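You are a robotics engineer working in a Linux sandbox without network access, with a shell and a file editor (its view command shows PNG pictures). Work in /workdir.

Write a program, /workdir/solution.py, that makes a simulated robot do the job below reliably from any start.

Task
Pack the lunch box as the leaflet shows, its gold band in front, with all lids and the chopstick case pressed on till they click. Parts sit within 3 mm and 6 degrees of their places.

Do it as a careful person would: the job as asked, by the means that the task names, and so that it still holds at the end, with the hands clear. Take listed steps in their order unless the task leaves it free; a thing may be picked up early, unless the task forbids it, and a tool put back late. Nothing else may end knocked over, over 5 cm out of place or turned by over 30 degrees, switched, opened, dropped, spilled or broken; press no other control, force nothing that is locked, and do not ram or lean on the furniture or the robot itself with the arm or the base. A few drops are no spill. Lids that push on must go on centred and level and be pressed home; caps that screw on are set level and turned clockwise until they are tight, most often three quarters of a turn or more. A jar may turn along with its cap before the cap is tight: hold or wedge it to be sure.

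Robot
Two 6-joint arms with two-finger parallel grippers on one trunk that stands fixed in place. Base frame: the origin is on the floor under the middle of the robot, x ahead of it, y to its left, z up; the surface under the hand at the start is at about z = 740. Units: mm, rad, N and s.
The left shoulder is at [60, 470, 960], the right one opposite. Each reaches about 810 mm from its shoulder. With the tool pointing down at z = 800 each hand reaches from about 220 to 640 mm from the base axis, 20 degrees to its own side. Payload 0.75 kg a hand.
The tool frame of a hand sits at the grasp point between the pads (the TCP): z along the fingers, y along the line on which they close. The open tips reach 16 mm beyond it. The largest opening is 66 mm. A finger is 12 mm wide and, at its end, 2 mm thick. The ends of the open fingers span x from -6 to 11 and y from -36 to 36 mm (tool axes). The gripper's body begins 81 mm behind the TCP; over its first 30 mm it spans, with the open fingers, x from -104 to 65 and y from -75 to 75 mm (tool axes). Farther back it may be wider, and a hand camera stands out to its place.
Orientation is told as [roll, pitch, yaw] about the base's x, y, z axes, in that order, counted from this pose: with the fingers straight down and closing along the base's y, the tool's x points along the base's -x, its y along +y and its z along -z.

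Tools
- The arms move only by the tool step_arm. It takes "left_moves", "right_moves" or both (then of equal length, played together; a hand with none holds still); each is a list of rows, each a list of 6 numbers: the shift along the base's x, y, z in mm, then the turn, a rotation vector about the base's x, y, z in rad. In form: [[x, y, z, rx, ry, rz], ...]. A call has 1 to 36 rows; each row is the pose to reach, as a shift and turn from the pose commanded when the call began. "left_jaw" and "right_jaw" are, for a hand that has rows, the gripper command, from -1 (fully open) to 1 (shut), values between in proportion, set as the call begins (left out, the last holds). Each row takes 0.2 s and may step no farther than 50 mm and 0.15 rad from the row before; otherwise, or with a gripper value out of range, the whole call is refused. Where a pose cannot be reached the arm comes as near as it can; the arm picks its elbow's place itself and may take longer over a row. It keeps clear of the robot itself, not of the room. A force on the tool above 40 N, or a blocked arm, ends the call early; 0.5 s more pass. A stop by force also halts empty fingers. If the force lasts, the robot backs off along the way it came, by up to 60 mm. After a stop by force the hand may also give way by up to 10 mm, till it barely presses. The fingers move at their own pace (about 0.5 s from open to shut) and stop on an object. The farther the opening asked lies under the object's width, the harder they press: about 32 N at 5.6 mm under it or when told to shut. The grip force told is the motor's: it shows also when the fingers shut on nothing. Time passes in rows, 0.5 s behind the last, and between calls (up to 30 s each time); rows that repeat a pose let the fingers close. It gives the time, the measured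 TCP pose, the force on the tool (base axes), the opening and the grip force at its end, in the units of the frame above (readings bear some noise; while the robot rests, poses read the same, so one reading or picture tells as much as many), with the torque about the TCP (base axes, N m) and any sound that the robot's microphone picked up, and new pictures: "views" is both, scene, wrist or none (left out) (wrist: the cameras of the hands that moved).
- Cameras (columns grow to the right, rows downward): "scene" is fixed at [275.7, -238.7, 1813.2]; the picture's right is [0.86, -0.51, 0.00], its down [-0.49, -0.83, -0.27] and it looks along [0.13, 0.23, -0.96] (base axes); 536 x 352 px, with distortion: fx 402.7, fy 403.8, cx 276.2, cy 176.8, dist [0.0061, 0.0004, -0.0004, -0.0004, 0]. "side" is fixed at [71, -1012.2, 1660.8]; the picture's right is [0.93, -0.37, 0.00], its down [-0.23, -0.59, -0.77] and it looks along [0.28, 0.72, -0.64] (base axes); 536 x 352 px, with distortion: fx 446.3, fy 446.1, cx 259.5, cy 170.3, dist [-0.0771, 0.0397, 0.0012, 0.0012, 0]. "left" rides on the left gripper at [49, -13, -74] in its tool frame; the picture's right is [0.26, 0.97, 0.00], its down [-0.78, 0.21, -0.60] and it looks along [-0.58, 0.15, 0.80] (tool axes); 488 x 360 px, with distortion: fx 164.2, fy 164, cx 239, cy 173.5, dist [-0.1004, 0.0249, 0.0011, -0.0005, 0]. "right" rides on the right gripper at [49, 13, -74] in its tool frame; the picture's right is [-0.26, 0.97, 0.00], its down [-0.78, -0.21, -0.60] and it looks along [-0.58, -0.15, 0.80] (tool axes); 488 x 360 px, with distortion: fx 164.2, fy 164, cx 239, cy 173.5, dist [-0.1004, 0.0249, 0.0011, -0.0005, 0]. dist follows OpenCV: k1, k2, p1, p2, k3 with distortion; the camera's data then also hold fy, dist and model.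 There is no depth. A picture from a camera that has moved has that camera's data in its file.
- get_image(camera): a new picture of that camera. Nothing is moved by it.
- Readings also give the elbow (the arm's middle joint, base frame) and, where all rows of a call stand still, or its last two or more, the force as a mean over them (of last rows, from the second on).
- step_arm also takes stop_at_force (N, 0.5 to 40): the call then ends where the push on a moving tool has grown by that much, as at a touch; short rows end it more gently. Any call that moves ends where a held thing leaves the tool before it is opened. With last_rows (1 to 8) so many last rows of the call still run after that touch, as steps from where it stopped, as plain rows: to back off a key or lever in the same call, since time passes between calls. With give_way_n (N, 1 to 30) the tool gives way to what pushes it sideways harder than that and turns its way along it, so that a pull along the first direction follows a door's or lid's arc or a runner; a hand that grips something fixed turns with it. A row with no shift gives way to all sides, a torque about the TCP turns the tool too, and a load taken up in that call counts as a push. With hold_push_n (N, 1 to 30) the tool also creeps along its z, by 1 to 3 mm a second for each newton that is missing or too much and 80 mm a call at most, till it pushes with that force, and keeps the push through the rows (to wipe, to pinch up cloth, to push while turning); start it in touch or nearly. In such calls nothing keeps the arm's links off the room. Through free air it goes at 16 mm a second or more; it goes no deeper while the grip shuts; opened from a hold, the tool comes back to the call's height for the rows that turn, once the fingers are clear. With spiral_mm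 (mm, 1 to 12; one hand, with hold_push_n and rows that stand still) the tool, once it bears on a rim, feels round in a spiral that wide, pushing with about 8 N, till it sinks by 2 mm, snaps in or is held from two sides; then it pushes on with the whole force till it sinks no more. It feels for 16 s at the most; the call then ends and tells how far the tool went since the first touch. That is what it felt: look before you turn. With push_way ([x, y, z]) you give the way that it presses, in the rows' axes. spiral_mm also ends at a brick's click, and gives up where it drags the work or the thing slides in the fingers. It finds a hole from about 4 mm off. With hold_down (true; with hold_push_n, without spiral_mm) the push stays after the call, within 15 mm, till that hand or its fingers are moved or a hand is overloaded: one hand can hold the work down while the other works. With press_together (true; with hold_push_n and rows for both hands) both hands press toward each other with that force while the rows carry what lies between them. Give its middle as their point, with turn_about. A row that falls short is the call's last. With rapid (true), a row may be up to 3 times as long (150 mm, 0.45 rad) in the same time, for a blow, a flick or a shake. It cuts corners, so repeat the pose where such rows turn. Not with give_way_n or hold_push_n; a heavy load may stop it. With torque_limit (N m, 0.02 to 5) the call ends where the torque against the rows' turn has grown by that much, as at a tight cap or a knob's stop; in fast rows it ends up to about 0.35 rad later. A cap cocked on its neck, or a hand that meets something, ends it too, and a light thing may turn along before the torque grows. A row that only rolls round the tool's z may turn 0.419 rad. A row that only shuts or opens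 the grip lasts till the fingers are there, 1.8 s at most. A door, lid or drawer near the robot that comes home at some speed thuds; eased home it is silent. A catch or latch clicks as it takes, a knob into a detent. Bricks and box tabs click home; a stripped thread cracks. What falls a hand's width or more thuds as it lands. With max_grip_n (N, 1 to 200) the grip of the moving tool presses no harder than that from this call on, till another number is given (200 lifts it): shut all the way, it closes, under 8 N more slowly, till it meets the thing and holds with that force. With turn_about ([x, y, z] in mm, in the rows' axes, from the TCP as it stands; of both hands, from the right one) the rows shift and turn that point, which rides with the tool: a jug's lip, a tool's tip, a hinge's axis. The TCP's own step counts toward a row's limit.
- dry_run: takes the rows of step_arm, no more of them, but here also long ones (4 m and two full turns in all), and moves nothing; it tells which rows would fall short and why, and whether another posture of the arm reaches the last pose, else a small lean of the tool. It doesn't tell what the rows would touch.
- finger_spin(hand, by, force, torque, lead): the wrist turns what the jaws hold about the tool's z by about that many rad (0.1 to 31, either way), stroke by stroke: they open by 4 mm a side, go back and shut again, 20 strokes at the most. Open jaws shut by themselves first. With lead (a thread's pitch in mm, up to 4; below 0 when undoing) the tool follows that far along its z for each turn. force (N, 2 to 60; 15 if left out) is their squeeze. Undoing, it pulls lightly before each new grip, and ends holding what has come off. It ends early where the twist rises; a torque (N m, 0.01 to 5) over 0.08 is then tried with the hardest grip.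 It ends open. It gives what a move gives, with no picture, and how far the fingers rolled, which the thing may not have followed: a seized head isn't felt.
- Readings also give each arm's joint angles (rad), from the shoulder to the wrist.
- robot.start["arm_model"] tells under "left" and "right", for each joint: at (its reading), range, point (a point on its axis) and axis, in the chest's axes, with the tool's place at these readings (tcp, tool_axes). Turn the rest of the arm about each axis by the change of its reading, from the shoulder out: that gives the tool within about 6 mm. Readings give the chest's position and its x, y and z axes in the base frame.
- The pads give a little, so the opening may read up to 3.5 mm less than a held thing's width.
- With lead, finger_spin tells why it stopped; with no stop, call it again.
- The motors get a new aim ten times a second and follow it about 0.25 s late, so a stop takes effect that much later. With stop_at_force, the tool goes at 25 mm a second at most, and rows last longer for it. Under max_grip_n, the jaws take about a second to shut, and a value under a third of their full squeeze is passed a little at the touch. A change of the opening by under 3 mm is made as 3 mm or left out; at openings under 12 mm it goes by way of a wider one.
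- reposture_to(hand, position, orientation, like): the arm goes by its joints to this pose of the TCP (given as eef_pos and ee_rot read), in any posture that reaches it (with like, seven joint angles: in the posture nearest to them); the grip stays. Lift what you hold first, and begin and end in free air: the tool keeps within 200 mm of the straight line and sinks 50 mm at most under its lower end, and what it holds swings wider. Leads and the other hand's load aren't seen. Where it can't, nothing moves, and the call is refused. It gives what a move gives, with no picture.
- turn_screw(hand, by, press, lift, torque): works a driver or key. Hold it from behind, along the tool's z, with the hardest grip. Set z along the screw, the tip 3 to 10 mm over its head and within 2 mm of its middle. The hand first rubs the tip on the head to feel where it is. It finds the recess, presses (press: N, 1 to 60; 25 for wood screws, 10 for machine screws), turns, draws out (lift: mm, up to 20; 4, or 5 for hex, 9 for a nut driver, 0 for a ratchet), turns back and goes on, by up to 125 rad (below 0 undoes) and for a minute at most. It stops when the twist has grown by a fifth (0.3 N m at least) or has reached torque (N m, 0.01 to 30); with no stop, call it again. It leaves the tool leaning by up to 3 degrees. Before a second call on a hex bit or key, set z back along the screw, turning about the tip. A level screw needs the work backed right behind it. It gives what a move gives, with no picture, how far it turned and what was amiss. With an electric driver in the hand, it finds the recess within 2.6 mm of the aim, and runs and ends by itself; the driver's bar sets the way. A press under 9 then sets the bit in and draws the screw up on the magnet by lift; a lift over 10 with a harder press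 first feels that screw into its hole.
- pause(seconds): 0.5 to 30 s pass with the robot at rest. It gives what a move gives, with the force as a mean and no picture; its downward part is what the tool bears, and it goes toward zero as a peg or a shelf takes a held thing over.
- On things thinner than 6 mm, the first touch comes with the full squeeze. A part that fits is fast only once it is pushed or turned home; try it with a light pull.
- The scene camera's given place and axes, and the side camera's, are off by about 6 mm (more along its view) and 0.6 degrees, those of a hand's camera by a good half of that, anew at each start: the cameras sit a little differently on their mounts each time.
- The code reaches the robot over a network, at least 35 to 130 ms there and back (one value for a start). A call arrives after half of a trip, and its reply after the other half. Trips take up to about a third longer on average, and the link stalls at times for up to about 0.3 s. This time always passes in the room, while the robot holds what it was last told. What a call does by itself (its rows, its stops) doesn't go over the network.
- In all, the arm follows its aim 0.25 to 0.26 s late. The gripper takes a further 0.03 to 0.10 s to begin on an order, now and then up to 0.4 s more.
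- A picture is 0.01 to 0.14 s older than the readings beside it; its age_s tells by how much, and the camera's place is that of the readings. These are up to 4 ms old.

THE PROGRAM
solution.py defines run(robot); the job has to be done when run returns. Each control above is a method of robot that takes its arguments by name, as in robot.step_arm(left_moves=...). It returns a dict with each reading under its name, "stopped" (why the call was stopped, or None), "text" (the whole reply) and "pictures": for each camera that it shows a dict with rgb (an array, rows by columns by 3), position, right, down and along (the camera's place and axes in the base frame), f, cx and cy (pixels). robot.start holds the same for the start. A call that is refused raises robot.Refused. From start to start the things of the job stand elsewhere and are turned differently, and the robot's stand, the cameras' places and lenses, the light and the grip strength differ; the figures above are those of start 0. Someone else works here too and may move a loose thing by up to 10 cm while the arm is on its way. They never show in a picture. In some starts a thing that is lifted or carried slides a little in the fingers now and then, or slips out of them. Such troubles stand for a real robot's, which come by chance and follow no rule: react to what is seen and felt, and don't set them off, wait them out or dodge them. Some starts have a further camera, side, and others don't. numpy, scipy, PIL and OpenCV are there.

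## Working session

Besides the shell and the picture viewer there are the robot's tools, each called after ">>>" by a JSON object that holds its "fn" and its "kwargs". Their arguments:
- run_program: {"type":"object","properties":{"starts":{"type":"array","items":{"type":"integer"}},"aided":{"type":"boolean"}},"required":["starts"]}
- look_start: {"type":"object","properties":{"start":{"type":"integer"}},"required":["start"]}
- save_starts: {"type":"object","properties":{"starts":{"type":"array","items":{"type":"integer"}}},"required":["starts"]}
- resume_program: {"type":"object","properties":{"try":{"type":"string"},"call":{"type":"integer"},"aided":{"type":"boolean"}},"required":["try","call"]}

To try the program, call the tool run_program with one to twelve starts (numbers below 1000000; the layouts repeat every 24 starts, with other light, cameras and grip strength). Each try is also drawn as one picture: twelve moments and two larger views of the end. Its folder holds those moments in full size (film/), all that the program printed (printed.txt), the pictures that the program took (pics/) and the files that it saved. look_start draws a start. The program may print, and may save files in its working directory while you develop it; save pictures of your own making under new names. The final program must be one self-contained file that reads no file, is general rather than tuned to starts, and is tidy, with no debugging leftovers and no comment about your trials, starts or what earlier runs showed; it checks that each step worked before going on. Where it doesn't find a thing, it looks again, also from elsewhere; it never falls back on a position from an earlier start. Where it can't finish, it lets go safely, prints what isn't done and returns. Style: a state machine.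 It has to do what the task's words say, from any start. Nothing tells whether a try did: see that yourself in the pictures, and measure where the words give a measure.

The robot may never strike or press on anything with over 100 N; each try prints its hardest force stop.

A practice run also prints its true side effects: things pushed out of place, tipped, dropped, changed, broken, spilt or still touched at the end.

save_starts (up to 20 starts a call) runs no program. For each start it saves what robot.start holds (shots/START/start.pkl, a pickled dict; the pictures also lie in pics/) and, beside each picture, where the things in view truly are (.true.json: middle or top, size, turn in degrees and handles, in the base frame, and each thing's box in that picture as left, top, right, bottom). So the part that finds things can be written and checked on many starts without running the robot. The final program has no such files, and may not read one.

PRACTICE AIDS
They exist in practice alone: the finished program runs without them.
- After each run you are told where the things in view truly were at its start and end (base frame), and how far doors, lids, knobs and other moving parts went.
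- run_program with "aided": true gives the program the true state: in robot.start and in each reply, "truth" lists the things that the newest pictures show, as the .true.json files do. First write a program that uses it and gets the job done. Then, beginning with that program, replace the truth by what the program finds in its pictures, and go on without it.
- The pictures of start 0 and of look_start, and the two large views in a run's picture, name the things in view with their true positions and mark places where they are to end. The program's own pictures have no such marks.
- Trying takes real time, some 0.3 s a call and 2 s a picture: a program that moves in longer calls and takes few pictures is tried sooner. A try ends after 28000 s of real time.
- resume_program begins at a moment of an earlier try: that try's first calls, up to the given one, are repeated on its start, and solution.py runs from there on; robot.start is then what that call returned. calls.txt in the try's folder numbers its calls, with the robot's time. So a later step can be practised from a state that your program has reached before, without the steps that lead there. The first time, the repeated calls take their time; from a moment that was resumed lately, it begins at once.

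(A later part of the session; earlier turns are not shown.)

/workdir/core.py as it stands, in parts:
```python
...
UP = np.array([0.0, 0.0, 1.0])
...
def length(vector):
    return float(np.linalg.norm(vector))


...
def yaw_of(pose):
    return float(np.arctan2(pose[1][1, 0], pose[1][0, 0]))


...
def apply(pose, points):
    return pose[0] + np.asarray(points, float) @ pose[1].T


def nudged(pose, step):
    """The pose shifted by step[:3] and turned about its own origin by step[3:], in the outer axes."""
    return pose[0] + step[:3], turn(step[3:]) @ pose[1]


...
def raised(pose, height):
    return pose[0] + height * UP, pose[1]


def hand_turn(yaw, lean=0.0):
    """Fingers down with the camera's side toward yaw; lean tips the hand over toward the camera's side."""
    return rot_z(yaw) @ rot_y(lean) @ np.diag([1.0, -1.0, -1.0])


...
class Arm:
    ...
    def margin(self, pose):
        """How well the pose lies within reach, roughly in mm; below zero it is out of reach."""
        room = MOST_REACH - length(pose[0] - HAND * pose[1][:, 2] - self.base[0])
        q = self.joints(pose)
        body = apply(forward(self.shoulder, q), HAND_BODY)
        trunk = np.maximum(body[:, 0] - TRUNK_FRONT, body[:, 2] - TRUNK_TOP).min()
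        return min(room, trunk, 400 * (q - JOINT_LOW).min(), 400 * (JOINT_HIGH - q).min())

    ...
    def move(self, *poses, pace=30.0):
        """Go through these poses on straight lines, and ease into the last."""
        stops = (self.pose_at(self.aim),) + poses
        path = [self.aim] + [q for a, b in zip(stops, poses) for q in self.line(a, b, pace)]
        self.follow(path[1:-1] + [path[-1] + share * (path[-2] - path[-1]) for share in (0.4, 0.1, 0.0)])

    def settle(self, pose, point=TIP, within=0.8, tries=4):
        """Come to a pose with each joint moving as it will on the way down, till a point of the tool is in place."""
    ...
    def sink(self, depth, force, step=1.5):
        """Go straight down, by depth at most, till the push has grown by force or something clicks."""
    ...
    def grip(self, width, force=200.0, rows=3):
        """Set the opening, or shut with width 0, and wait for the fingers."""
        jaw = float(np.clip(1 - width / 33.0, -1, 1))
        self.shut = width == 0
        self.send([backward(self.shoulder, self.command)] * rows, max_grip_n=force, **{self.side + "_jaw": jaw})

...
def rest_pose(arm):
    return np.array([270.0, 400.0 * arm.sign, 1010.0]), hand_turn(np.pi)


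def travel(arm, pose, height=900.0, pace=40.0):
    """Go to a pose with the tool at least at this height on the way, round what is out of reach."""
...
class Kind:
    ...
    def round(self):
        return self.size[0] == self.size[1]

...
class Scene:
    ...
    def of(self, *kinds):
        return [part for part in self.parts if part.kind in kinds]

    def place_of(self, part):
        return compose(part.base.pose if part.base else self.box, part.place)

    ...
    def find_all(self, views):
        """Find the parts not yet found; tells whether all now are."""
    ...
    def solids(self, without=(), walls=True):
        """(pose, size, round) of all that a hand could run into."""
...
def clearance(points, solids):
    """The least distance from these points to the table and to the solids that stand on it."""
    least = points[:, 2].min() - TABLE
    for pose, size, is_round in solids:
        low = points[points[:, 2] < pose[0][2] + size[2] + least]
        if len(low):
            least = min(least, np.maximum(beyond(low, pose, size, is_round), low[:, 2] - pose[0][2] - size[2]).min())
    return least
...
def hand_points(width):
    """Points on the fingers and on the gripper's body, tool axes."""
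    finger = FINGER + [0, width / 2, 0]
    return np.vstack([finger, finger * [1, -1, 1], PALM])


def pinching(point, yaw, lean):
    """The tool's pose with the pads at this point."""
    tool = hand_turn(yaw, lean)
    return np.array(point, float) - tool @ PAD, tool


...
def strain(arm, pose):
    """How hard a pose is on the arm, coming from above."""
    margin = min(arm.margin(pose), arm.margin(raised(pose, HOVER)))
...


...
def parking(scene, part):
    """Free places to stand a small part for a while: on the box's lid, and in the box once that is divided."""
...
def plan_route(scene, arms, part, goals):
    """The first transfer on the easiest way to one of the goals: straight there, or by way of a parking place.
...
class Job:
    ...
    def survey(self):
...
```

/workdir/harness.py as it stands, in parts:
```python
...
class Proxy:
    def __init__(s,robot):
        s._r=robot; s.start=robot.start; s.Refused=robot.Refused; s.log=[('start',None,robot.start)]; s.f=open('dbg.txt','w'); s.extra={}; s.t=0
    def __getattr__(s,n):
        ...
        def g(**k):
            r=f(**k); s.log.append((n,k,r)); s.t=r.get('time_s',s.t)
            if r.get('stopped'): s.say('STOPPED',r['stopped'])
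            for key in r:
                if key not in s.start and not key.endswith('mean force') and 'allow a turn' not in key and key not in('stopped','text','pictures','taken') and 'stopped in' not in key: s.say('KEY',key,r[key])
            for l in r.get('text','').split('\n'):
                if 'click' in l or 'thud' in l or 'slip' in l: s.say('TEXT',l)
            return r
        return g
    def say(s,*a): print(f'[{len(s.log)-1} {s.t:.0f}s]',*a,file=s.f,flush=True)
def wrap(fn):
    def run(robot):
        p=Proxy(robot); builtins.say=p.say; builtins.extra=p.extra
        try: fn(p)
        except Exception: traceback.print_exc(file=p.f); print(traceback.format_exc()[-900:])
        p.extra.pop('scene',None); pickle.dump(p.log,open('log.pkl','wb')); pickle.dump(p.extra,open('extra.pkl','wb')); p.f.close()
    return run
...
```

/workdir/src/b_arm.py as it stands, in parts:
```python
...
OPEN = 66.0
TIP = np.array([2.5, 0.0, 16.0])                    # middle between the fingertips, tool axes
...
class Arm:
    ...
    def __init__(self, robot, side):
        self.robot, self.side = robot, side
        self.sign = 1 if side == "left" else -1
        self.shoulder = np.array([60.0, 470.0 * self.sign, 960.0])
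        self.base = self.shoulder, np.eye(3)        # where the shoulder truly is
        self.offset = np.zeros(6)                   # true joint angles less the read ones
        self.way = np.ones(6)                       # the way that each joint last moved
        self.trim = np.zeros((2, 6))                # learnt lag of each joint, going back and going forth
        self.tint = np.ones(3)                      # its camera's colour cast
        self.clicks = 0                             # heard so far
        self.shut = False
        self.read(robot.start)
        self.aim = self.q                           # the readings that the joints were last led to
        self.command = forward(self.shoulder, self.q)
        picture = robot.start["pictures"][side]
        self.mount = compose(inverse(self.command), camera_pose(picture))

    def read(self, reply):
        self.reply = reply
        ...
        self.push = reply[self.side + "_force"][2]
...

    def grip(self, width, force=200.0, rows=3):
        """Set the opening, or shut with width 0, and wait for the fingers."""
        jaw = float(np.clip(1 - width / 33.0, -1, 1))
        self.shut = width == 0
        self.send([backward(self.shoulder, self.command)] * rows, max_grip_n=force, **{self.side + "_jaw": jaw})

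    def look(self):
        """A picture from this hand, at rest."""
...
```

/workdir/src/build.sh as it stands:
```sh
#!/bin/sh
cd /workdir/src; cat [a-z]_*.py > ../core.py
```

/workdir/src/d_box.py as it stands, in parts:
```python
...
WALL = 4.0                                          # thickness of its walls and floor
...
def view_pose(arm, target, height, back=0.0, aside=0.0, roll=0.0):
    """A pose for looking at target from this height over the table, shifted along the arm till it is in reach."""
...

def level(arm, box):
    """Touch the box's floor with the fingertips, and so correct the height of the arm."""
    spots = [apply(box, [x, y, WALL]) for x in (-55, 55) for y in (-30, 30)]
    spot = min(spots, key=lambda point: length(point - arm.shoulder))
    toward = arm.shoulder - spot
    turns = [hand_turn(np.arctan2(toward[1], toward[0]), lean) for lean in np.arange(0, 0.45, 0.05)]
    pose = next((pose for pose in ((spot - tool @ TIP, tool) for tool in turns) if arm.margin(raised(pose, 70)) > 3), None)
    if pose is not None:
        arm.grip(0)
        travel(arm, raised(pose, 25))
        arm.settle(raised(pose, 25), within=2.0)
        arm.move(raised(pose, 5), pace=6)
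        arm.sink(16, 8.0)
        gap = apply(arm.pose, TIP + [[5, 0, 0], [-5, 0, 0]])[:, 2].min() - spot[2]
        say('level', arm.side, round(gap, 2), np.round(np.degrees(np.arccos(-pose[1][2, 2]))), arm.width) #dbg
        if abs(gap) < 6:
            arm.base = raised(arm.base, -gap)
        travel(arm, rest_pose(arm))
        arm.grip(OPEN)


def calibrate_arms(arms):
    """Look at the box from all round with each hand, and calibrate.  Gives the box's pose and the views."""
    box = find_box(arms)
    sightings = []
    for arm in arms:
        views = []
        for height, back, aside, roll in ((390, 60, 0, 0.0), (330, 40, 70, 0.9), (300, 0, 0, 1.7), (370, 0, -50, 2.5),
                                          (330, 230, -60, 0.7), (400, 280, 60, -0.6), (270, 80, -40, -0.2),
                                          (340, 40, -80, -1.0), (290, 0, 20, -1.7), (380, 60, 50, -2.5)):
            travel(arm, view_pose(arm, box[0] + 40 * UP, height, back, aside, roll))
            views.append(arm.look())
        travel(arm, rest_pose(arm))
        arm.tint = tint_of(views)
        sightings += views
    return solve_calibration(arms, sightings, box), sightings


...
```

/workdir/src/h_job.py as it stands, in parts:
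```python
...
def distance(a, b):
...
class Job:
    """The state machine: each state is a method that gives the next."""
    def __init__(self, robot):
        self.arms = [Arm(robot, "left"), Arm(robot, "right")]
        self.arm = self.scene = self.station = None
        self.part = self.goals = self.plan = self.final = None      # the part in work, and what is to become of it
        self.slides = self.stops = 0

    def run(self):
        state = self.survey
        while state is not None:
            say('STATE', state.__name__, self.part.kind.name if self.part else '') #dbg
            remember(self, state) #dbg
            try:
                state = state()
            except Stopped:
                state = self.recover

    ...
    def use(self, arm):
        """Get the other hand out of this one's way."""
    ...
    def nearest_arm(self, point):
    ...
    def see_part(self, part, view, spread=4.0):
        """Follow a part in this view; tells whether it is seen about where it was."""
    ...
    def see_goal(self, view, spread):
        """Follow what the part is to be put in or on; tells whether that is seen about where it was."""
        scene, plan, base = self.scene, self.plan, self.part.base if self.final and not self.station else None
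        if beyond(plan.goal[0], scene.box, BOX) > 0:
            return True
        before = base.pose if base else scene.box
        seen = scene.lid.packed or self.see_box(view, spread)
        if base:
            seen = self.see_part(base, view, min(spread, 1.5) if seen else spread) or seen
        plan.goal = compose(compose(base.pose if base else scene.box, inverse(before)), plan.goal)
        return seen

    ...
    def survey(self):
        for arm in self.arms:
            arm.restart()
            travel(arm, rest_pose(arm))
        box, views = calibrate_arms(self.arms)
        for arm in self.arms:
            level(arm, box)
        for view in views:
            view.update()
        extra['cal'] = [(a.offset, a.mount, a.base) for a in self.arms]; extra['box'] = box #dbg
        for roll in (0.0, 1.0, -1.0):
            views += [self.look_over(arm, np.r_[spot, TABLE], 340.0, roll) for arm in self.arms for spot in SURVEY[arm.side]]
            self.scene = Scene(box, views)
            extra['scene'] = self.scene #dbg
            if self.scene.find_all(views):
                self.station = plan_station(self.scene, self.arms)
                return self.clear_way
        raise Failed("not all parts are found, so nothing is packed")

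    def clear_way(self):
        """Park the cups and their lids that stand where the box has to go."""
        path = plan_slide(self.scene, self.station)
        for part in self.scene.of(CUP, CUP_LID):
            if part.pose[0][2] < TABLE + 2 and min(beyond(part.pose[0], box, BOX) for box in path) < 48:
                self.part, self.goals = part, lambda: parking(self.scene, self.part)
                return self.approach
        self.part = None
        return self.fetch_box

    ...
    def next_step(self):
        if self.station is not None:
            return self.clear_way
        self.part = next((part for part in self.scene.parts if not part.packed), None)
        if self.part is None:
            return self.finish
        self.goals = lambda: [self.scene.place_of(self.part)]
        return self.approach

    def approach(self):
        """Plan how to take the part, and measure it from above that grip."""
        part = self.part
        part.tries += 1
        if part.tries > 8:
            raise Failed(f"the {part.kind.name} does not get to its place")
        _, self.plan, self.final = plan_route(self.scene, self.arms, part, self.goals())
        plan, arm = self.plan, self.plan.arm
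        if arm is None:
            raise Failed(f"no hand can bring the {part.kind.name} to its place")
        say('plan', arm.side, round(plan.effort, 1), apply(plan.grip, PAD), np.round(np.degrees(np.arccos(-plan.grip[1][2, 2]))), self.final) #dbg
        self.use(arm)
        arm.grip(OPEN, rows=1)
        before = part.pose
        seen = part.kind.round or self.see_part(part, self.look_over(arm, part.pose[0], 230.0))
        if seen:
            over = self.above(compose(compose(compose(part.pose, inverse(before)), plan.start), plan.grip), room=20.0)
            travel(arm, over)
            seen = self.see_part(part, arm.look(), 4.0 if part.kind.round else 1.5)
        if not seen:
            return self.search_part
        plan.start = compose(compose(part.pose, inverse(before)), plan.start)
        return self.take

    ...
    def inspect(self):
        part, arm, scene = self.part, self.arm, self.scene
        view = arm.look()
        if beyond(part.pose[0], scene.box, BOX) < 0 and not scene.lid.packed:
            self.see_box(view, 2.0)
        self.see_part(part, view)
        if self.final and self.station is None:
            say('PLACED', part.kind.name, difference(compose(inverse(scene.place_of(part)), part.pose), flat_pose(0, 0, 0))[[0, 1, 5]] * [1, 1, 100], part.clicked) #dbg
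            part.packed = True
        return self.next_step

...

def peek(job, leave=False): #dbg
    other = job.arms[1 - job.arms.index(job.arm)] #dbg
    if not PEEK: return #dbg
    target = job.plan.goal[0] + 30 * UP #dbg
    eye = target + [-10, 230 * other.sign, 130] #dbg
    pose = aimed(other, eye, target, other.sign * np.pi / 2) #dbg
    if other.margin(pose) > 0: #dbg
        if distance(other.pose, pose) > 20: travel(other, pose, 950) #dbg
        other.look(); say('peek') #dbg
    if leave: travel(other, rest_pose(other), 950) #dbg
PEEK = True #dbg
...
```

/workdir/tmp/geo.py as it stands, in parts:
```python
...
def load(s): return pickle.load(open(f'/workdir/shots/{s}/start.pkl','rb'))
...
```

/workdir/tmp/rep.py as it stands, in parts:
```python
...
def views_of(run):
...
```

View /workdir/tmp/a.png

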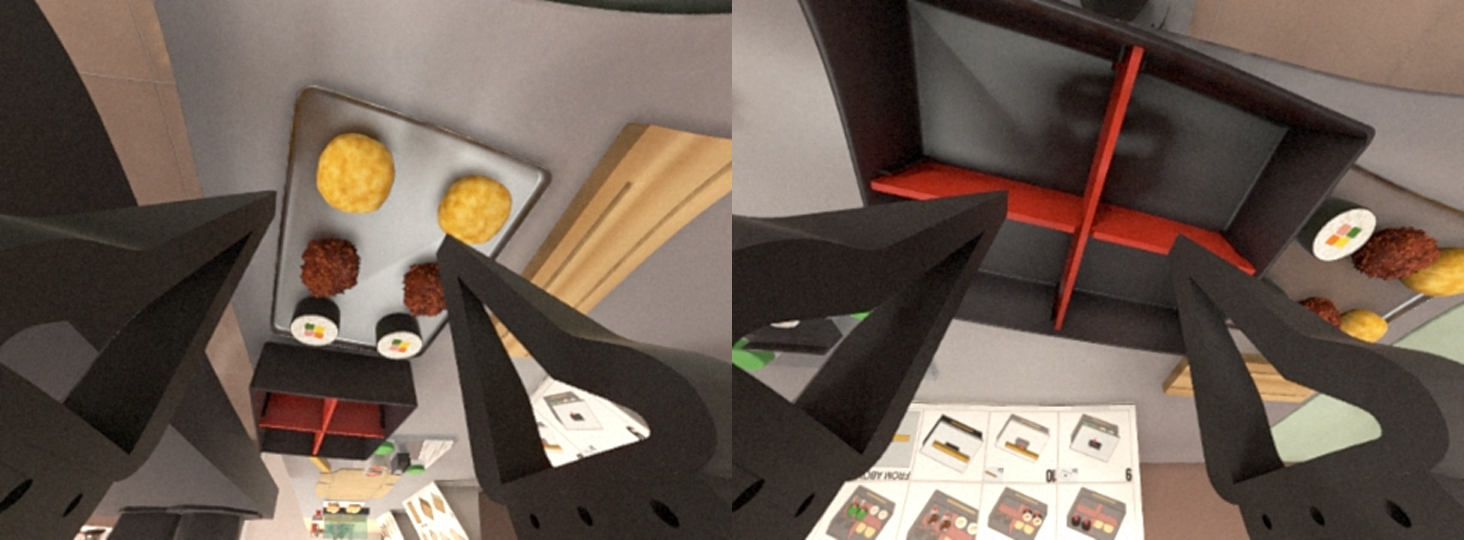

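```bash
cd /workdir; cat > dev.py <<'EOF'
import numpy as np, core as C
def run(robot):
    job=C.Job(robot); C.level=lambda a,b:None
    job.survey(); sc=job.scene; rng=np.random.default_rng(2); T=extra['T']=[]
    for arm in job.arms:
        job.use(arm); arm.grip(0); done=[]
        for t in range(3000):
            if len(done)>=9: break
            p=np.array([rng.uniform(sc.edge+15,600),arm.sign*rng.uniform(-120,380),740.])
            tool=C.hand_turn(rng.uniform(-3.14,3.14),rng.choice([0,0,0,.3]))
            P=(p-tool@C.TIP,tool)
            if min(arm.margin(P),arm.margin(C.raised(P,90)))<3 or any(C.length(p-d)<70-t/50 for d in done): continue
            if C.clearance(C.apply(P,C.hand_points(0))[C.hand_points(0)[:,2]<30],[s for s in sc.solids()])<-5: continue
            pts=C.apply(P,C.hand_points(0))+[0,0,100]
            if C.clearance(pts,[(C.raised(a,100),b,c) for a,b,c in sc.solids()])<12: continue
            done.append(p)
            C.travel(arm,C.raised(P,25)); arm.settle(C.raised(P,25),within=3); arm.move(C.raised(P,5),pace=6)
            s=say; import builtins; builtins.say=lambda *a:None
            arm.sink(14,7.,step=2.); builtins.say=s
            gap=C.apply(arm.pose,C.TIP+[[5,0,0],[-5,0,0]])[:,2].min()-740
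            T.append((arm.side,arm.q,gap)); say('touch',arm.side,p[:2],np.round(arm.q,2).tolist(),round(float(np.arccos(-tool[2,2])),2),'gap',round(gap,2))
        C.travel(arm,C.rest_pose(arm)); arm.grip(66)
EOF
cat > solution.py <<'EOF'
import sys; sys.path.insert(0,'/workdir')
import dev, harness
run=harness.wrap(dev.run)
EOF
```

```text
(no output)
```

>>> {"fn": "run_program", "kwargs": {"starts": [7,3]}}

```text
start 7: the program ran to its end; ended at 526 s after 246 calls; force stops 0; side effects: none; picture: runs/018_start7/film.png
truly, at the start (base frame, mm): lunch box middle [462.0, -33.0, 767.0], turned -92.0 degrees; long divider middle [529.0, 234.0, 767.0], turned -95.0 degrees; short divider middle [481.0, 238.0, 767.0], turned -95.0 degrees; small croquette middle [306.0, 300.0, 757.0], turned -99.0 degrees; small croquette middle [385.0, 287.0, 757.0], turned -99.0 degrees; chicken bite middle [295.0, 232.0, 760.0], turned -99.0 degrees; chicken bite middle [374.0, 219.0, 760.0], turned -99.0 degrees; rice roll slice middle [284.0, 166.0, 755.0], turned -99.0 degrees; rice roll slice middle [363.0, 153.0, 755.0], turned -99.0 degrees; kimchi cup middle [259.0, -22.0, 754.0], turned -60.0 degrees; kimchi cup middle [297.0, 53.0, 754.0], turned 122.0 degrees; cup lid middle [254.0, -103.0, 745.0], turned -56.0 degrees; cup lid middle [330.0, -170.0, 745.0], turned -173.0 degrees; lunch box lid middle [465.0, -289.0, 757.0], turned -90.0 degrees; chopstick case middle [286.0, -327.0, 749.0], turned -75.0 degrees; steel food tray middle [335.0, 226.0, 745.0], turned -99.0 degrees
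truly, at the end (base frame, mm): lunch box middle [462.0, -32.0, 767.0], turned -92.0 degrees; long divider middle [529.0, 234.0, 767.0], turned -95.0 degrees; short divider middle [481.0, 238.0, 767.0], turned -95.0 degrees; small croquette middle [306.0, 300.0, 757.0], turned -99.0 degrees; small croquette middle [385.0, 287.0, 757.0], turned -99.0 degrees; chicken bite middle [295.0, 232.0, 760.0], turned -99.0 degrees; chicken bite middle [374.0, 219.0, 760.0], turned -99.0 degrees; rice roll slice middle [284.0, 166.0, 755.0], turned -99.0 degrees; rice roll slice middle [363.0, 153.0, 755.0], turned -99.0 degrees; kimchi cup middle [259.0, -22.0, 754.0], turned -60.0 degrees; kimchi cup middle [297.0, 53.0, 754.0], turned 122.0 degrees; cup lid middle [254.0, -103.0, 745.0], turned -56.0 degrees; cup lid middle [330.0, -170.0, 745.0], turned -173.0 degrees; lunch box lid middle [465.0, -289.0, 757.0], turned -90.0 degrees; chopstick case middle [286.0, -327.0, 749.0], turned -75.0 degrees; pizza box lid flap middle [408.0, -480.0, 741.0], turned to 0.0 degrees (shut 90.0, open 0.0)
truly, parts that move: pizza box lid flap turns from 90 (shut) to 0 (open) degrees: 0 at the start, 0 to 0 on the way, 0 at the end

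start 3: the program ran to its end; ended at 456 s after 210 calls; force stops 0; side effects: none; picture: runs/018_start3/film.png
truly, at the start (base frame, mm): lunch box middle [487.0, 63.0, 767.0], turned -86.0 degrees; long divider middle [559.0, 327.0, 767.0], turned -87.0 degrees; short divider middle [511.0, 324.0, 767.0], turned -87.0 degrees; small croquette middle [285.0, 426.0, 757.0], turned -86.0 degrees; small croquette middle [365.0, 432.0, 757.0], turned -86.0 degrees; chicken bite middle [291.0, 357.0, 760.0], turned -86.0 degrees; chicken bite middle [371.0, 363.0, 760.0], turned -86.0 degrees; rice roll slice middle [296.0, 290.0, 755.0], turned -86.0 degrees; rice roll slice middle [376.0, 296.0, 755.0], turned -86.0 degrees; kimchi cup middle [227.0, 99.0, 754.0], turned -82.0 degrees; kimchi cup middle [337.0, 78.0, 754.0], turned -17.0 degrees; cup lid middle [310.0, -2.0, 745.0], turned 139.0 degrees; cup lid middle [288.0, -74.0, 745.0], turned -90.0 degrees; lunch box lid middle [505.0, -210.0, 757.0], turned -96.0 degrees; chopstick case middle [278.0, -210.0, 749.0], turned -105.0 degrees; steel food tray middle [331.0, 361.0, 745.0], turned -86.0 degrees
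truly, at the end (base frame, mm): lunch box middle [487.0, 63.0, 767.0], turned -86.0 degrees; long divider middle [559.0, 327.0, 767.0], turned -87.0 degrees; short divider middle [511.0, 324.0, 767.0], turned -87.0 degrees; small croquette middle [285.0, 426.0, 757.0], turned -86.0 degrees; small croquette middle [365.0, 432.0, 757.0], turned -86.0 degrees; chicken bite middle [291.0, 357.0, 760.0], turned -86.0 degrees; chicken bite middle [371.0, 363.0, 760.0], turned -86.0 degrees; rice roll slice middle [296.0, 290.0, 755.0], turned -86.0 degrees; rice roll slice middle [376.0, 296.0, 755.0], turned -86.0 degrees; kimchi cup middle [227.0, 99.0, 754.0], turned -82.0 degrees; kimchi cup middle [337.0, 78.0, 754.0], turned -17.0 degrees; cup lid middle [310.0, -2.0, 745.0], turned 139.0 degrees; cup lid middle [288.0, -74.0, 745.0], turned -90.0 degrees; lunch box lid middle [505.0, -210.0, 757.0], turned -96.0 degrees; chopstick case middle [278.0, -210.0, 749.0], turned -105.0 degrees; steel food tray middle [331.0, 361.0, 745.0], turned -86.0 degrees
truly, parts that move: pizza box left lid wing turns from 90 (shut) to 0 (open) degrees: 0 at the start, 0 to 0.1 on the way, 0.1 at the end; pizza box lid flap turns from 90 (shut) to 0 (open) degrees: 0 at the start, -0.4 to 0 on the way, -0.3 at the end; pizza box right lid wing turns from 90 (shut) to 0 (open) degrees: 0.1 at the start, 0.1 to 0.1 on the way, 0.1 at the end
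```

```bash
cd /workdir; grep touch runs/018_start7/dbg.txt runs/018_start3/dbg.txt -h | cut -d' ' -f3-
```

```text
touch left [412.5 348.7] [-0.32, 0.48, 2.03, -0.02, 0.65, 1.23] 0.0 gap -0.05
touch left [226.9  28.3] [-1.19, 0.68, 1.58, -0.03, 0.9, -1.27] 0.0 gap 8.25
touch left [585.1 235.3] [-0.41, 1.05, 0.86, -0.03, 1.26, 1.2] 0.0 gap 0.48
touch left [501.1 378.2] [-0.05, 0.65, 1.71, -0.44, 0.84, 1.82] 0.3 gap 0.32
touch left [303.4 375.4] [-0.43, 0.39, 2.25, 0.12, 0.81, -2.92] 0.3 gap 0.92
touch left [236.1 100. ] [-1.11, 0.54, 1.88, -0.02, 0.74, -1.32] 0.0 gap 2.24
touch left [330.  -45.1] [-1.08, 1.05, 0.85, -0.02, 1.26, -2.91] 0.0 gap 2.91
touch left [428.3  31.1] [-0.86, 1.02, 0.9, -0.03, 1.25, -0.77] 0.0 gap 5.69
touch left [596.3 351.6] [-0.2, 0.93, 1.11, -0.02, 1.13, 2.79] 0.0 gap -0.14
touch right [ 469.4 -106.1] [0.79, 1.13, 0.72, -0.15, 1.51, 2.27] 0.3 gap 6.24
touch right [ 599.6 -379.5] [0.15, 0.95, 1.07, 0.08, 1.13, -1.17] 0.0 gap 1.08
touch right [ 338.1 -284.1] [0.56, 0.41, 2.17, 0.09, 0.58, 0.42] 0.0 gap 0.57
touch right [ 307.5 -112.2] [0.99, 0.77, 1.46, -0.01, 1.21, 2.81] 0.3 gap 2.08
touch right [ 347.8 -366.8] [0.52, 0.37, 2.32, -0.55, 0.54, 1.99] 0.3 gap 1.15
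touch right [432.5 -30.8] [0.85, 1.05, 0.84, 0.08, 1.26, -0.63] 0.0 gap 5.9
touch right [ 597.9 -263.6] [0.35, 1.08, 0.81, 0.08, 1.27, -0.3] 0.0 gap 1.22
touch right [331.1   3.3] [1.03, 0.93, 1.1, 0.08, 1.13, 0.18] 0.0 gap 2.17
touch right [ 300.8 -209.7] [0.8, 0.44, 2.1, 0.08, 0.61, 1.89] 0.0 gap 1.14
touch left [447.6 244.3] [-0.52, 0.65, 1.68, -0.02, 0.81, -1.75] 0.0 gap 0.64
touch left [537.2  72.5] [-0.75, 1.04, 0.91, 0.18, 0.94, -0.73] 0.3 gap 5.24
touch left [305.3 224.5] [-0.79, 0.44, 2.12, -0.01, 0.58, 1.95] 0.0 gap 0.64
touch left [358.5 141.7] [-0.83, 0.65, 1.69, -0.02, 0.81, -0.92] 0.0 gap 0.44
touch left [446.7 374.5] [-0.24, 0.55, 1.89, -0.02, 0.69, -0.06] 0.0 gap 0.55
touch left [456.3 126.4] [-0.71, 0.85, 1.25, -0.02, 1.05, -2.29] 0.0 gap 4.58
touch left [258.6 148.4] [-1.01, 0.5, 1.99, -0.02, 0.65, -1.05] 0.0 gap 0.6
touch left [248.1  -7.6] [-1.19, 0.83, 1.32, -0.02, 0.99, -1.36] 0.0 gap 0.78
touch left [287.4  50.2] [-1.07, 0.73, 1.52, -0.02, 0.89, -1.27] 0.0 gap 0.68
touch right [333.  -87.2] [0.82, 0.71, 1.6, 0.38, 0.9, -1.76] 0.3 gap 2.89
touch right [ 348.9 -357.6] [0.18, 0.4, 2.23, 0.48, 0.67, -2.19] 0.3 gap 5.04
touch right [ 479.3 -353.7] [0.27, 0.61, 1.75, -0.01, 0.81, 2.51] 0.0 gap 4.94
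touch right [271.1  31. ] [1.17, 0.93, 1.1, -0.01, 1.13, -0.22] 0.0 gap 2.14
touch right [ 307.4 -297.5] [0.61, 0.35, 2.3, -0.01, 0.51, -1.79] 0.0 gap 2.18
touch right [ 379.6 -150.8] [0.78, 0.66, 1.65, -0.01, 0.86, -0.29] 0.0 gap 2.31
touch right [ 348.3 -218.7] [0.88, 0.53, 1.96, -0.46, 0.76, 2.1] 0.3 gap 2.61
touch right [ 270.  -356.1] [0.5, 0.24, 2.53, -0.01, 0.39, -1.16] 0.0 gap 2.02
touch right [ 599.6 -379.5] [0.17, 0.94, 1.08, -0.01, 1.14, -1.06] 0.0 gap 3.2
```

```bash
cd /workdir; python - <<'EOF'
s=open('src/b_arm.py').read()
s=s.replace('''        self.tint = np.ones(3) ''','''        self.doubt = np.diag([4.0, 0.006, 0.006]) ** 2      # about the shoulder's height and tilts
        self.tint = np.ones(3) ''')
s=s.replace('''    def grip(self, width''','''    def level(self, gap):
        """Raise and tilt the shoulder's model, given that the fingertips truly lie lower by gap."""
        lever = apply(self.pose, TIP) - self.base[0]
        slope = np.array([1.0, lever[1], -lever[0]])
        gain = self.doubt @ slope / (slope @ self.doubt @ slope + 0.1)
        self.doubt = self.doubt - np.outer(gain, slope @ self.doubt)
        self.base = nudged(self.base, np.r_[0, 0, -gain * gap, 0])

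    def grip(self, width''')
open('src/b_arm.py','w').write(s)
s=open('src/d_box.py').read()
a=s.index('def level(arm, box)'); b=s.index('def calibrate_arms')
s=s[:a]+'''def touch(arm, spots):
    """Touch the nearest of these spots with the fingertips, and so correct the heights that the arm reads."""
    spot = min(spots, key=lambda point: length(point - arm.shoulder))
    toward = arm.shoulder - spot
    turns = [hand_turn(np.arctan2(toward[1], toward[0]), lean) for lean in np.arange(0, 0.45, 0.05)]
    pose = next((pose for pose in ((spot - tool @ TIP, tool) for tool in turns) if arm.margin(raised(pose, 70)) > 3), None)
    if pose is not None:
        arm.grip(0)
        travel(arm, raised(pose, 45))
        arm.settle(raised(pose, 45), within=2.0)
        arm.move(raised(pose, 5), pace=7)
        arm.sink(16, 8.0, step=2.0)
        gap = apply(arm.pose, TIP + [[5, 0, 0], [-5, 0, 0]])[:, 2].min() - spot[2]
        say('level', arm.side, round(gap, 2), spot) #dbg
        if abs(gap) < 5:
            arm.level(gap)
        travel(arm, raised(pose, 70), height=0.0)
        arm.grip(OPEN)


def floor_spots(box):
    return apply(box, [[x, y, WALL] for x in (-55, 55) for y in (-30, 30)])


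'''+s[b:]
open('src/d_box.py','w').write(s)
s=open('src/h_job.py').read()
s=s.replace('''        for arm in self.arms:
            level(arm, box)
        for view in views:''','''        for arm in self.arms:
            self.use(arm)
            touch(arm, floor_spots(box))
        for view in views:''')
s=s.replace('''            if self.scene.find_all(views):
''','''            if self.scene.find_all(views):
                self.use(self.nearest_arm(self.scene.tray[0]))
                touch(self.arm, apply(self.scene.tray, [[-34, 0, 4], [34, 0, 4]]))
''')
s=s.replace('''            self.station = None
            return self.next_step
''','''            self.station = None
            for arm in (self.arm, self.arms[1 - self.arms.index(self.arm)]):
                self.use(arm)
                touch(arm, floor_spots(scene.box))
            return self.next_step
''')
s=s.replace('''self.part, self.goals = part, lambda: parking(self.scene, self.part)''','self.part = part')
s=s.replace('''        if self.part is None:
            return self.finish
        self.goals = lambda: [self.scene.place_of(self.part)]
        return self.approach
''','''        return self.approach if self.part else self.finish
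''')
s=s.replace('''        _, self.plan, self.final = plan_route(self.scene, self.arms, part, self.goals())
''','''        goals = parking(self.scene, part) if self.station else [self.scene.place_of(part)]
        _, self.plan, direct = plan_route(self.scene, self.arms, part, goals)
        self.final = direct and not self.station
''')
s=s.replace("self.part = self.goals = self.plan = self.final = None ","self.part = self.plan = self.final = None              ")
s=s.replace("if self.final and not self.station else","if self.final else").replace("self.final and not self.station else","self.final else").replace("if self.final and self.station is None:","if self.final:")
s=s.replace('''    def run(self):
        state = self.survey
''','''    def run(self):
        state = self.survey
        state = getattr(self, 'resume', state) #dbg
''')
a=s.index('def peek(')
s=s[:a]+'''def peek(job, leave=False): #dbg
    other = job.arms[1 - job.arms.index(job.arm)] #dbg
    if not PEEK: return #dbg
    target = job.plan.goal[0] + 30 * UP #dbg
    pose = view_pose(other, target, 170, back=230) #dbg
    if distance(other.pose, pose) > 20: travel(other, pose, 950) #dbg
    other.look(); say('peek') #dbg
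    if leave: travel(other, rest_pose(other), 950) #dbg
PEEK = False #dbg
'''
open('src/h_job.py','w').write(s)
s=open('harness.py').read()
s=s.replace("def wrap(fn):","""class Pk(pickle.Pickler):
    def persistent_id(s,o):
        import core
        if isinstance(o,Proxy): return ('robot',)
        if isinstance(o,core.Kind): return ('kind',o.name)
        if isinstance(o,dict) and 'text' in o and 'pictures' in o: return ('reply',{k:v for k,v in o.items() if k not in('pictures','truth')})
def dumps(o):
    import io; f=io.BytesIO(); Pk(f).dump(o); return f.getvalue()
def loads(b,robot=None):
    import io,core
    class U(pickle.Unpickler):
        def persistent_load(s,p):
            if p[0]=='robot': return robot
            if p[0]=='reply': return p[1]
            return next(k for k in vars(core).values() if isinstance(k,core.Kind) and k.name==p[1])
    return U(io.BytesIO(b)).load()
def job_at(run,call,robot=None):
    S=pickle.load(open(f'/workdir/runs/{run}/extra.pkl','rb'))['states']; name,b=[(n,b) for c,n,b in S if c<=call][-1]
    job=loads(b,robot); job.resume=getattr(job,name); return job
def resumed(run,call,fn=None):
    def go(robot):
        import core
        job=job_at(run,call,robot); robot.base=call
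        for a in job.arms: a.read(robot.start)
        try: (fn or core.Job.run)(job)
        except core.Failed as e: print('Not done',e)
    return wrap(go)
def wrap(fn):""")
s=s.replace("builtins.extra=p.extra","builtins.extra=p.extra\n        builtins.remember=lambda job,state: p.extra.setdefault('states',[]).append((len(p.log)-1+p.base,state.__name__,(job.__dict__.pop('resume',0),dumps(job))[1]))")
s=s.replace("s.extra={}; s.t=0","s.extra={}; s.t=0; s.base=0").replace("{len(s.log)-1} {s.t","{len(s.log)-1+s.base} {s.t")
s=s.replace("key not in('stopped','text','pictures','taken')","key not in('stopped','text','pictures','taken','truth')")
s=s.replace("        p.extra.pop('scene',None);","        p.extra['base']=p.base; p.extra.pop('scene',None);")
open('harness.py','w').write(s)
EOF
sh src/build.sh
cat > dev.py <<'EOF'
import numpy as np, core as C
def run(robot):
    job=C.Job(robot); job.survey(); sc=job.scene; arm=job.arms[0]
    for part in sc.of(C.CROQUETTE,C.CHICKEN,C.RICE)[::1]:
        job.part=part; job.use(arm)
        yaw=C.yaw_of(part.pose)
        def tool(h): return min((C.pinching(part.pose[0]+[0,0,h+4],yaw+f,0) for f in (0,np.pi)),key=lambda t:C.strain(arm,t))
        if C.strain(arm,tool(10))==np.inf: continue
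        C.travel(arm,C.raised(tool(10),60)); job.see_part(part,arm.look())
        for h in (20,17,14,12,10,8,5):
            if h==20: arm.settle(C.raised(tool(10),40))
            arm.move(C.raised(tool(h),1),pace=6); arm.grip(0,4,rows=9)
            say('W',part.kind.name,round(C.apply(arm.pose,C.TIP)[2]-744,1),arm.width,arm.reply['left_grip_force'])
            if h in(10,): arm.look()
            arm.grip(56)
        arm.grip(66); C.travel(arm,C.raised(tool(10),60)); arm.look()
EOF
```

```text
(no output)
```

>>> {"fn": "run_program", "kwargs": {"starts": [7], "aided": true}}

```text
start 7: the program ran to its end; ended at 674 s after 336 calls; force stops 0; side effects: none; picture: runs/019_start7/film.png
truly, at the start (base frame, mm): lunch box middle [462.0, -33.0, 767.0], turned -92.0 degrees; long divider middle [529.0, 234.0, 767.0], turned -95.0 degrees; short divider middle [481.0, 238.0, 767.0], turned -95.0 degrees; small croquette middle [306.0, 300.0, 757.0], turned -99.0 degrees; small croquette middle [385.0, 287.0, 757.0], turned -99.0 degrees; chicken bite middle [295.0, 232.0, 760.0], turned -99.0 degrees; chicken bite middle [374.0, 219.0, 760.0], turned -99.0 degrees; rice roll slice middle [284.0, 166.0, 755.0], turned -99.0 degrees; rice roll slice middle [363.0, 153.0, 755.0], turned -99.0 degrees; kimchi cup middle [259.0, -22.0, 754.0], turned -60.0 degrees; kimchi cup middle [297.0, 53.0, 754.0], turned 122.0 degrees; cup lid middle [254.0, -103.0, 745.0], turned -56.0 degrees; cup lid middle [330.0, -170.0, 745.0], turned -173.0 degrees; lunch box lid middle [465.0, -289.0, 757.0], turned -90.0 degrees; chopstick case middle [286.0, -327.0, 749.0], turned -75.0 degrees; steel food tray middle [335.0, 226.0, 745.0], turned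 -99.0 degrees
truly, at the end (base frame, mm): lunch box middle [462.0, -33.0, 767.0], turned -92.0 degrees; long divider middle [529.0, 234.0, 767.0], turned -95.0 degrees; short divider middle [481.0, 238.0, 767.0], turned -95.0 degrees; small croquette middle [305.0, 302.0, 757.0], turned -98.0 degrees; small croquette middle [384.0, 289.0, 757.0], turned -98.0 degrees; chicken bite middle [294.0, 232.0, 760.0], turned -102.0 degrees; chicken bite middle [372.0, 209.0, 760.0], turned -102.0 degrees; rice roll slice middle [285.0, 167.0, 755.0], turned -107.0 degrees; rice roll slice middle [362.0, 153.0, 755.0], turned -100.0 degrees; kimchi cup middle [259.0, -22.0, 754.0], turned -60.0 degrees; kimchi cup middle [297.0, 53.0, 754.0], turned 122.0 degrees; cup lid middle [254.0, -103.0, 745.0], turned -56.0 degrees; cup lid middle [330.0, -170.0, 745.0], turned -173.0 degrees; lunch box lid middle [465.0, -289.0, 757.0], turned -90.0 degrees; chopstick case middle [286.0, -327.0, 749.0], turned -75.0 degrees; steel food tray middle [335.0, 226.0, 745.0], turned -100.0 degrees
truly, parts that move: pizza box lid flap turns from 90 (shut) to 0 (open) degrees: 0 at the start, 0 to 0 on the way, 0 at the end
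```

```bash
cd /workdir; grep -e level -e ' part ' runs/019_start7/dbg.txt; grep ' W ' runs/019_start7/dbg.txt | awk '{n=NF; printf "%s(%s,%s,%s) ", (NR%7==1?"\n"$4:""), $(n-2),$(n-1),$n}'; cd tmp; python - <<'EOF'
from rep import *
L,A,V=views_of('019_start7'); print([v.i for v in V][-20:])
for t in L[V[-1].i][2]['truth'][:3]: print(t)
EOF
```

```text
[80 153s] level left 1.57 [441.9  20.2 744. ]
[91 176s] level right 1.98 [437.3 -89.7 744. ]
[143 283s] level left -0.76 [346.4 256.7 744. ]
[148 296s] part croquette left [-1.2  0.3  0.3  0. ] 1.0 54
[180 359s] part croquette left [-0.6  0.   0.3  0. ] 1.0 54
[211 423s] part chicken bite left [-0.5  0.8  0.1 -0. ] 0.55 27
[242 484s] part chicken bite left [-3.   1.8 -0.  -0. ] 0.12 6
[275 554s] part rice roll left [-1.6 -0.2 -0.9 -0. ] 0.96 49
[307 616s] part rice roll left [-1.7 -0.6 -0.9 -0. ] 0.98 50

croquette(20.4,23.2,2.8) (16.8,38.9,4.9) (13.4,41.0,3.1) (11.6,41.3,3.0) (9.9,41.3,3.9) (7.8,41.0,5.2) (4.6,41.3,4.0) 
croquette(19.6,25.9,2.8) (15.5,39.4,4.7) (12.7,41.3,3.0) (10.6,41.3,3.3) (9.0,41.6,3.8) (7.9,41.3,4.2) (4.8,41.3,3.6) 
chicken(19.5,35.4,4.8) (16.8,36.7,5.5) (13.6,37.8,4.3) (12.4,38.1,3.1) (10.0,37.5,4.4) (7.9,37.8,4.0) (4.8,37.8,3.4) 
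chicken(22.5,32.1,4.3) (16.3,35.6,4.7) (12.4,37.5,2.4) (10.6,37.5,3.5) (9.5,37.5,3.1) (7.4,37.0,5.2) (3.8,36.2,5.2) 
rice(18.5,36.7,2.6) (16.3,37.0,3.0) (12.5,37.3,2.7) (10.2,37.5,2.6) (8.3,37.3,2.6) (6.6,37.8,2.6) (3.5,37.8,3.4) 
rice(19.3,35.1,4.3) (16.3,34.0,4.8) (13.5,34.0,5.2) (11.1,35.9,3.0) (8.6,35.9,3.8) (6.5,36.2,3.6) (3.9,35.1,4.1) [130, 133, 148, 166, 177, 180, 197, 208, 211, 228, 239, 242, 261, 272, 275, 293, 304, 307, 325, 336]
{'name': 'lunch box', 'centre': [462.0, -33.0, 767.0], 'size': [228.0, 173.0, 54.0], 'yaw': -92.0, 'tilt': 0, 'foot_top_z': [740.0, 794.0]}
{'name': 'long divider', 'centre': [529.0, 234.0, 767.0], 'size': [218.0, 4.0, 46.0], 'yaw': -95.0, 'tilt': 0, 'foot_top_z': [744.0, 790.0]}
{'name': 'short divider', 'centre': [481.0, 238.0, 767.0], 'size': [163.0, 4.0, 46.0], 'yaw': -95.0, 'tilt': 0, 'foot_top_z': [744.0, 790.0]}
```

```bash
cd /workdir/tmp; python v.py 019_start7 1.5 166:80,30,400,270 228:80,30,400,270 293:80,30,400,270 325:80,30,400,270 211:80,30,400,270 242:80,30,400,270 275:80,30,400,270 307:80,30,400,270; python - <<'EOF'
from rep import *
L,A,V=views_of('019_start7')
for i in (133,211,239,242,261,272):
    print(i,[(t['name'][:4],t['centre'][:2],t['yaw'],t['size']) for t in L[i][2]['truth'] if t['name'][:4] in('chic','rice')])
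EOF
```

```text
133 [('chic', [295.0, 232.0], -99.0, [41.0, 41.0, 32.0]), ('chic', [374.0, 219.0], -99.0, [41.0, 41.0, 32.0]), ('rice', [284.0, 166.0], -99.0, [44.0, 44.0, 23.0]), ('rice', [363.0, 153.0], -99.0, [44.0, 44.0, 23.0])]
211 [('chic', [295.0, 232.0], -99.0, [41.0, 41.0, 32.0]), ('chic', [344.0, 216.0], -97.0, [41.0, 41.0, 32.0]), ('rice', [284.0, 166.0], -99.0, [44.0, 44.0, 23.0]), ('rice', [363.0, 153.0], -99.0, [44.0, 44.0, 23.0])]
239 [('chic', [294.0, 232.0], -102.0, [41.0, 41.0, 32.0]), ('chic', [356.0, 213.0], -98.0, [41.0, 41.0, 32.0]), ('rice', [284.0, 166.0], -100.0, [44.0, 44.0, 23.0]), ('rice', [363.0, 153.0], -100.0, [44.0, 44.0, 23.0])]
242 [('chic', [294.0, 232.0], -102.0, [41.0, 41.0, 32.0]), ('chic', [356.0, 213.0], -98.0, [41.0, 41.0, 32.0]), ('rice', [284.0, 166.0], -100.0, [44.0, 44.0, 23.0]), ('rice', [363.0, 153.0], -100.0, [44.0, 44.0, 23.0])]
261 [('chic', [294.0, 232.0], -102.0, [41.0, 41.0, 32.0]), ('chic', [371.0, 210.0], -98.0, [41.0, 41.0, 32.0]), ('rice', [284.0, 166.0], -100.0, [44.0, 44.0, 23.0]), ('rice', [363.0, 153.0], -100.0, [44.0, 44.0, 23.0])]
272 [('chic', [294.0, 232.0], -102.0, [41.0, 41.0, 32.0]), ('chic', [372.0, 209.0], -102.0, [41.0, 41.0, 32.0]), ('rice', [284.0, 166.0], -100.0, [44.0, 44.0, 23.0]), ('rice', [363.0, 153.0], -100.0, [44.0, 44.0, 23.0])]
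```

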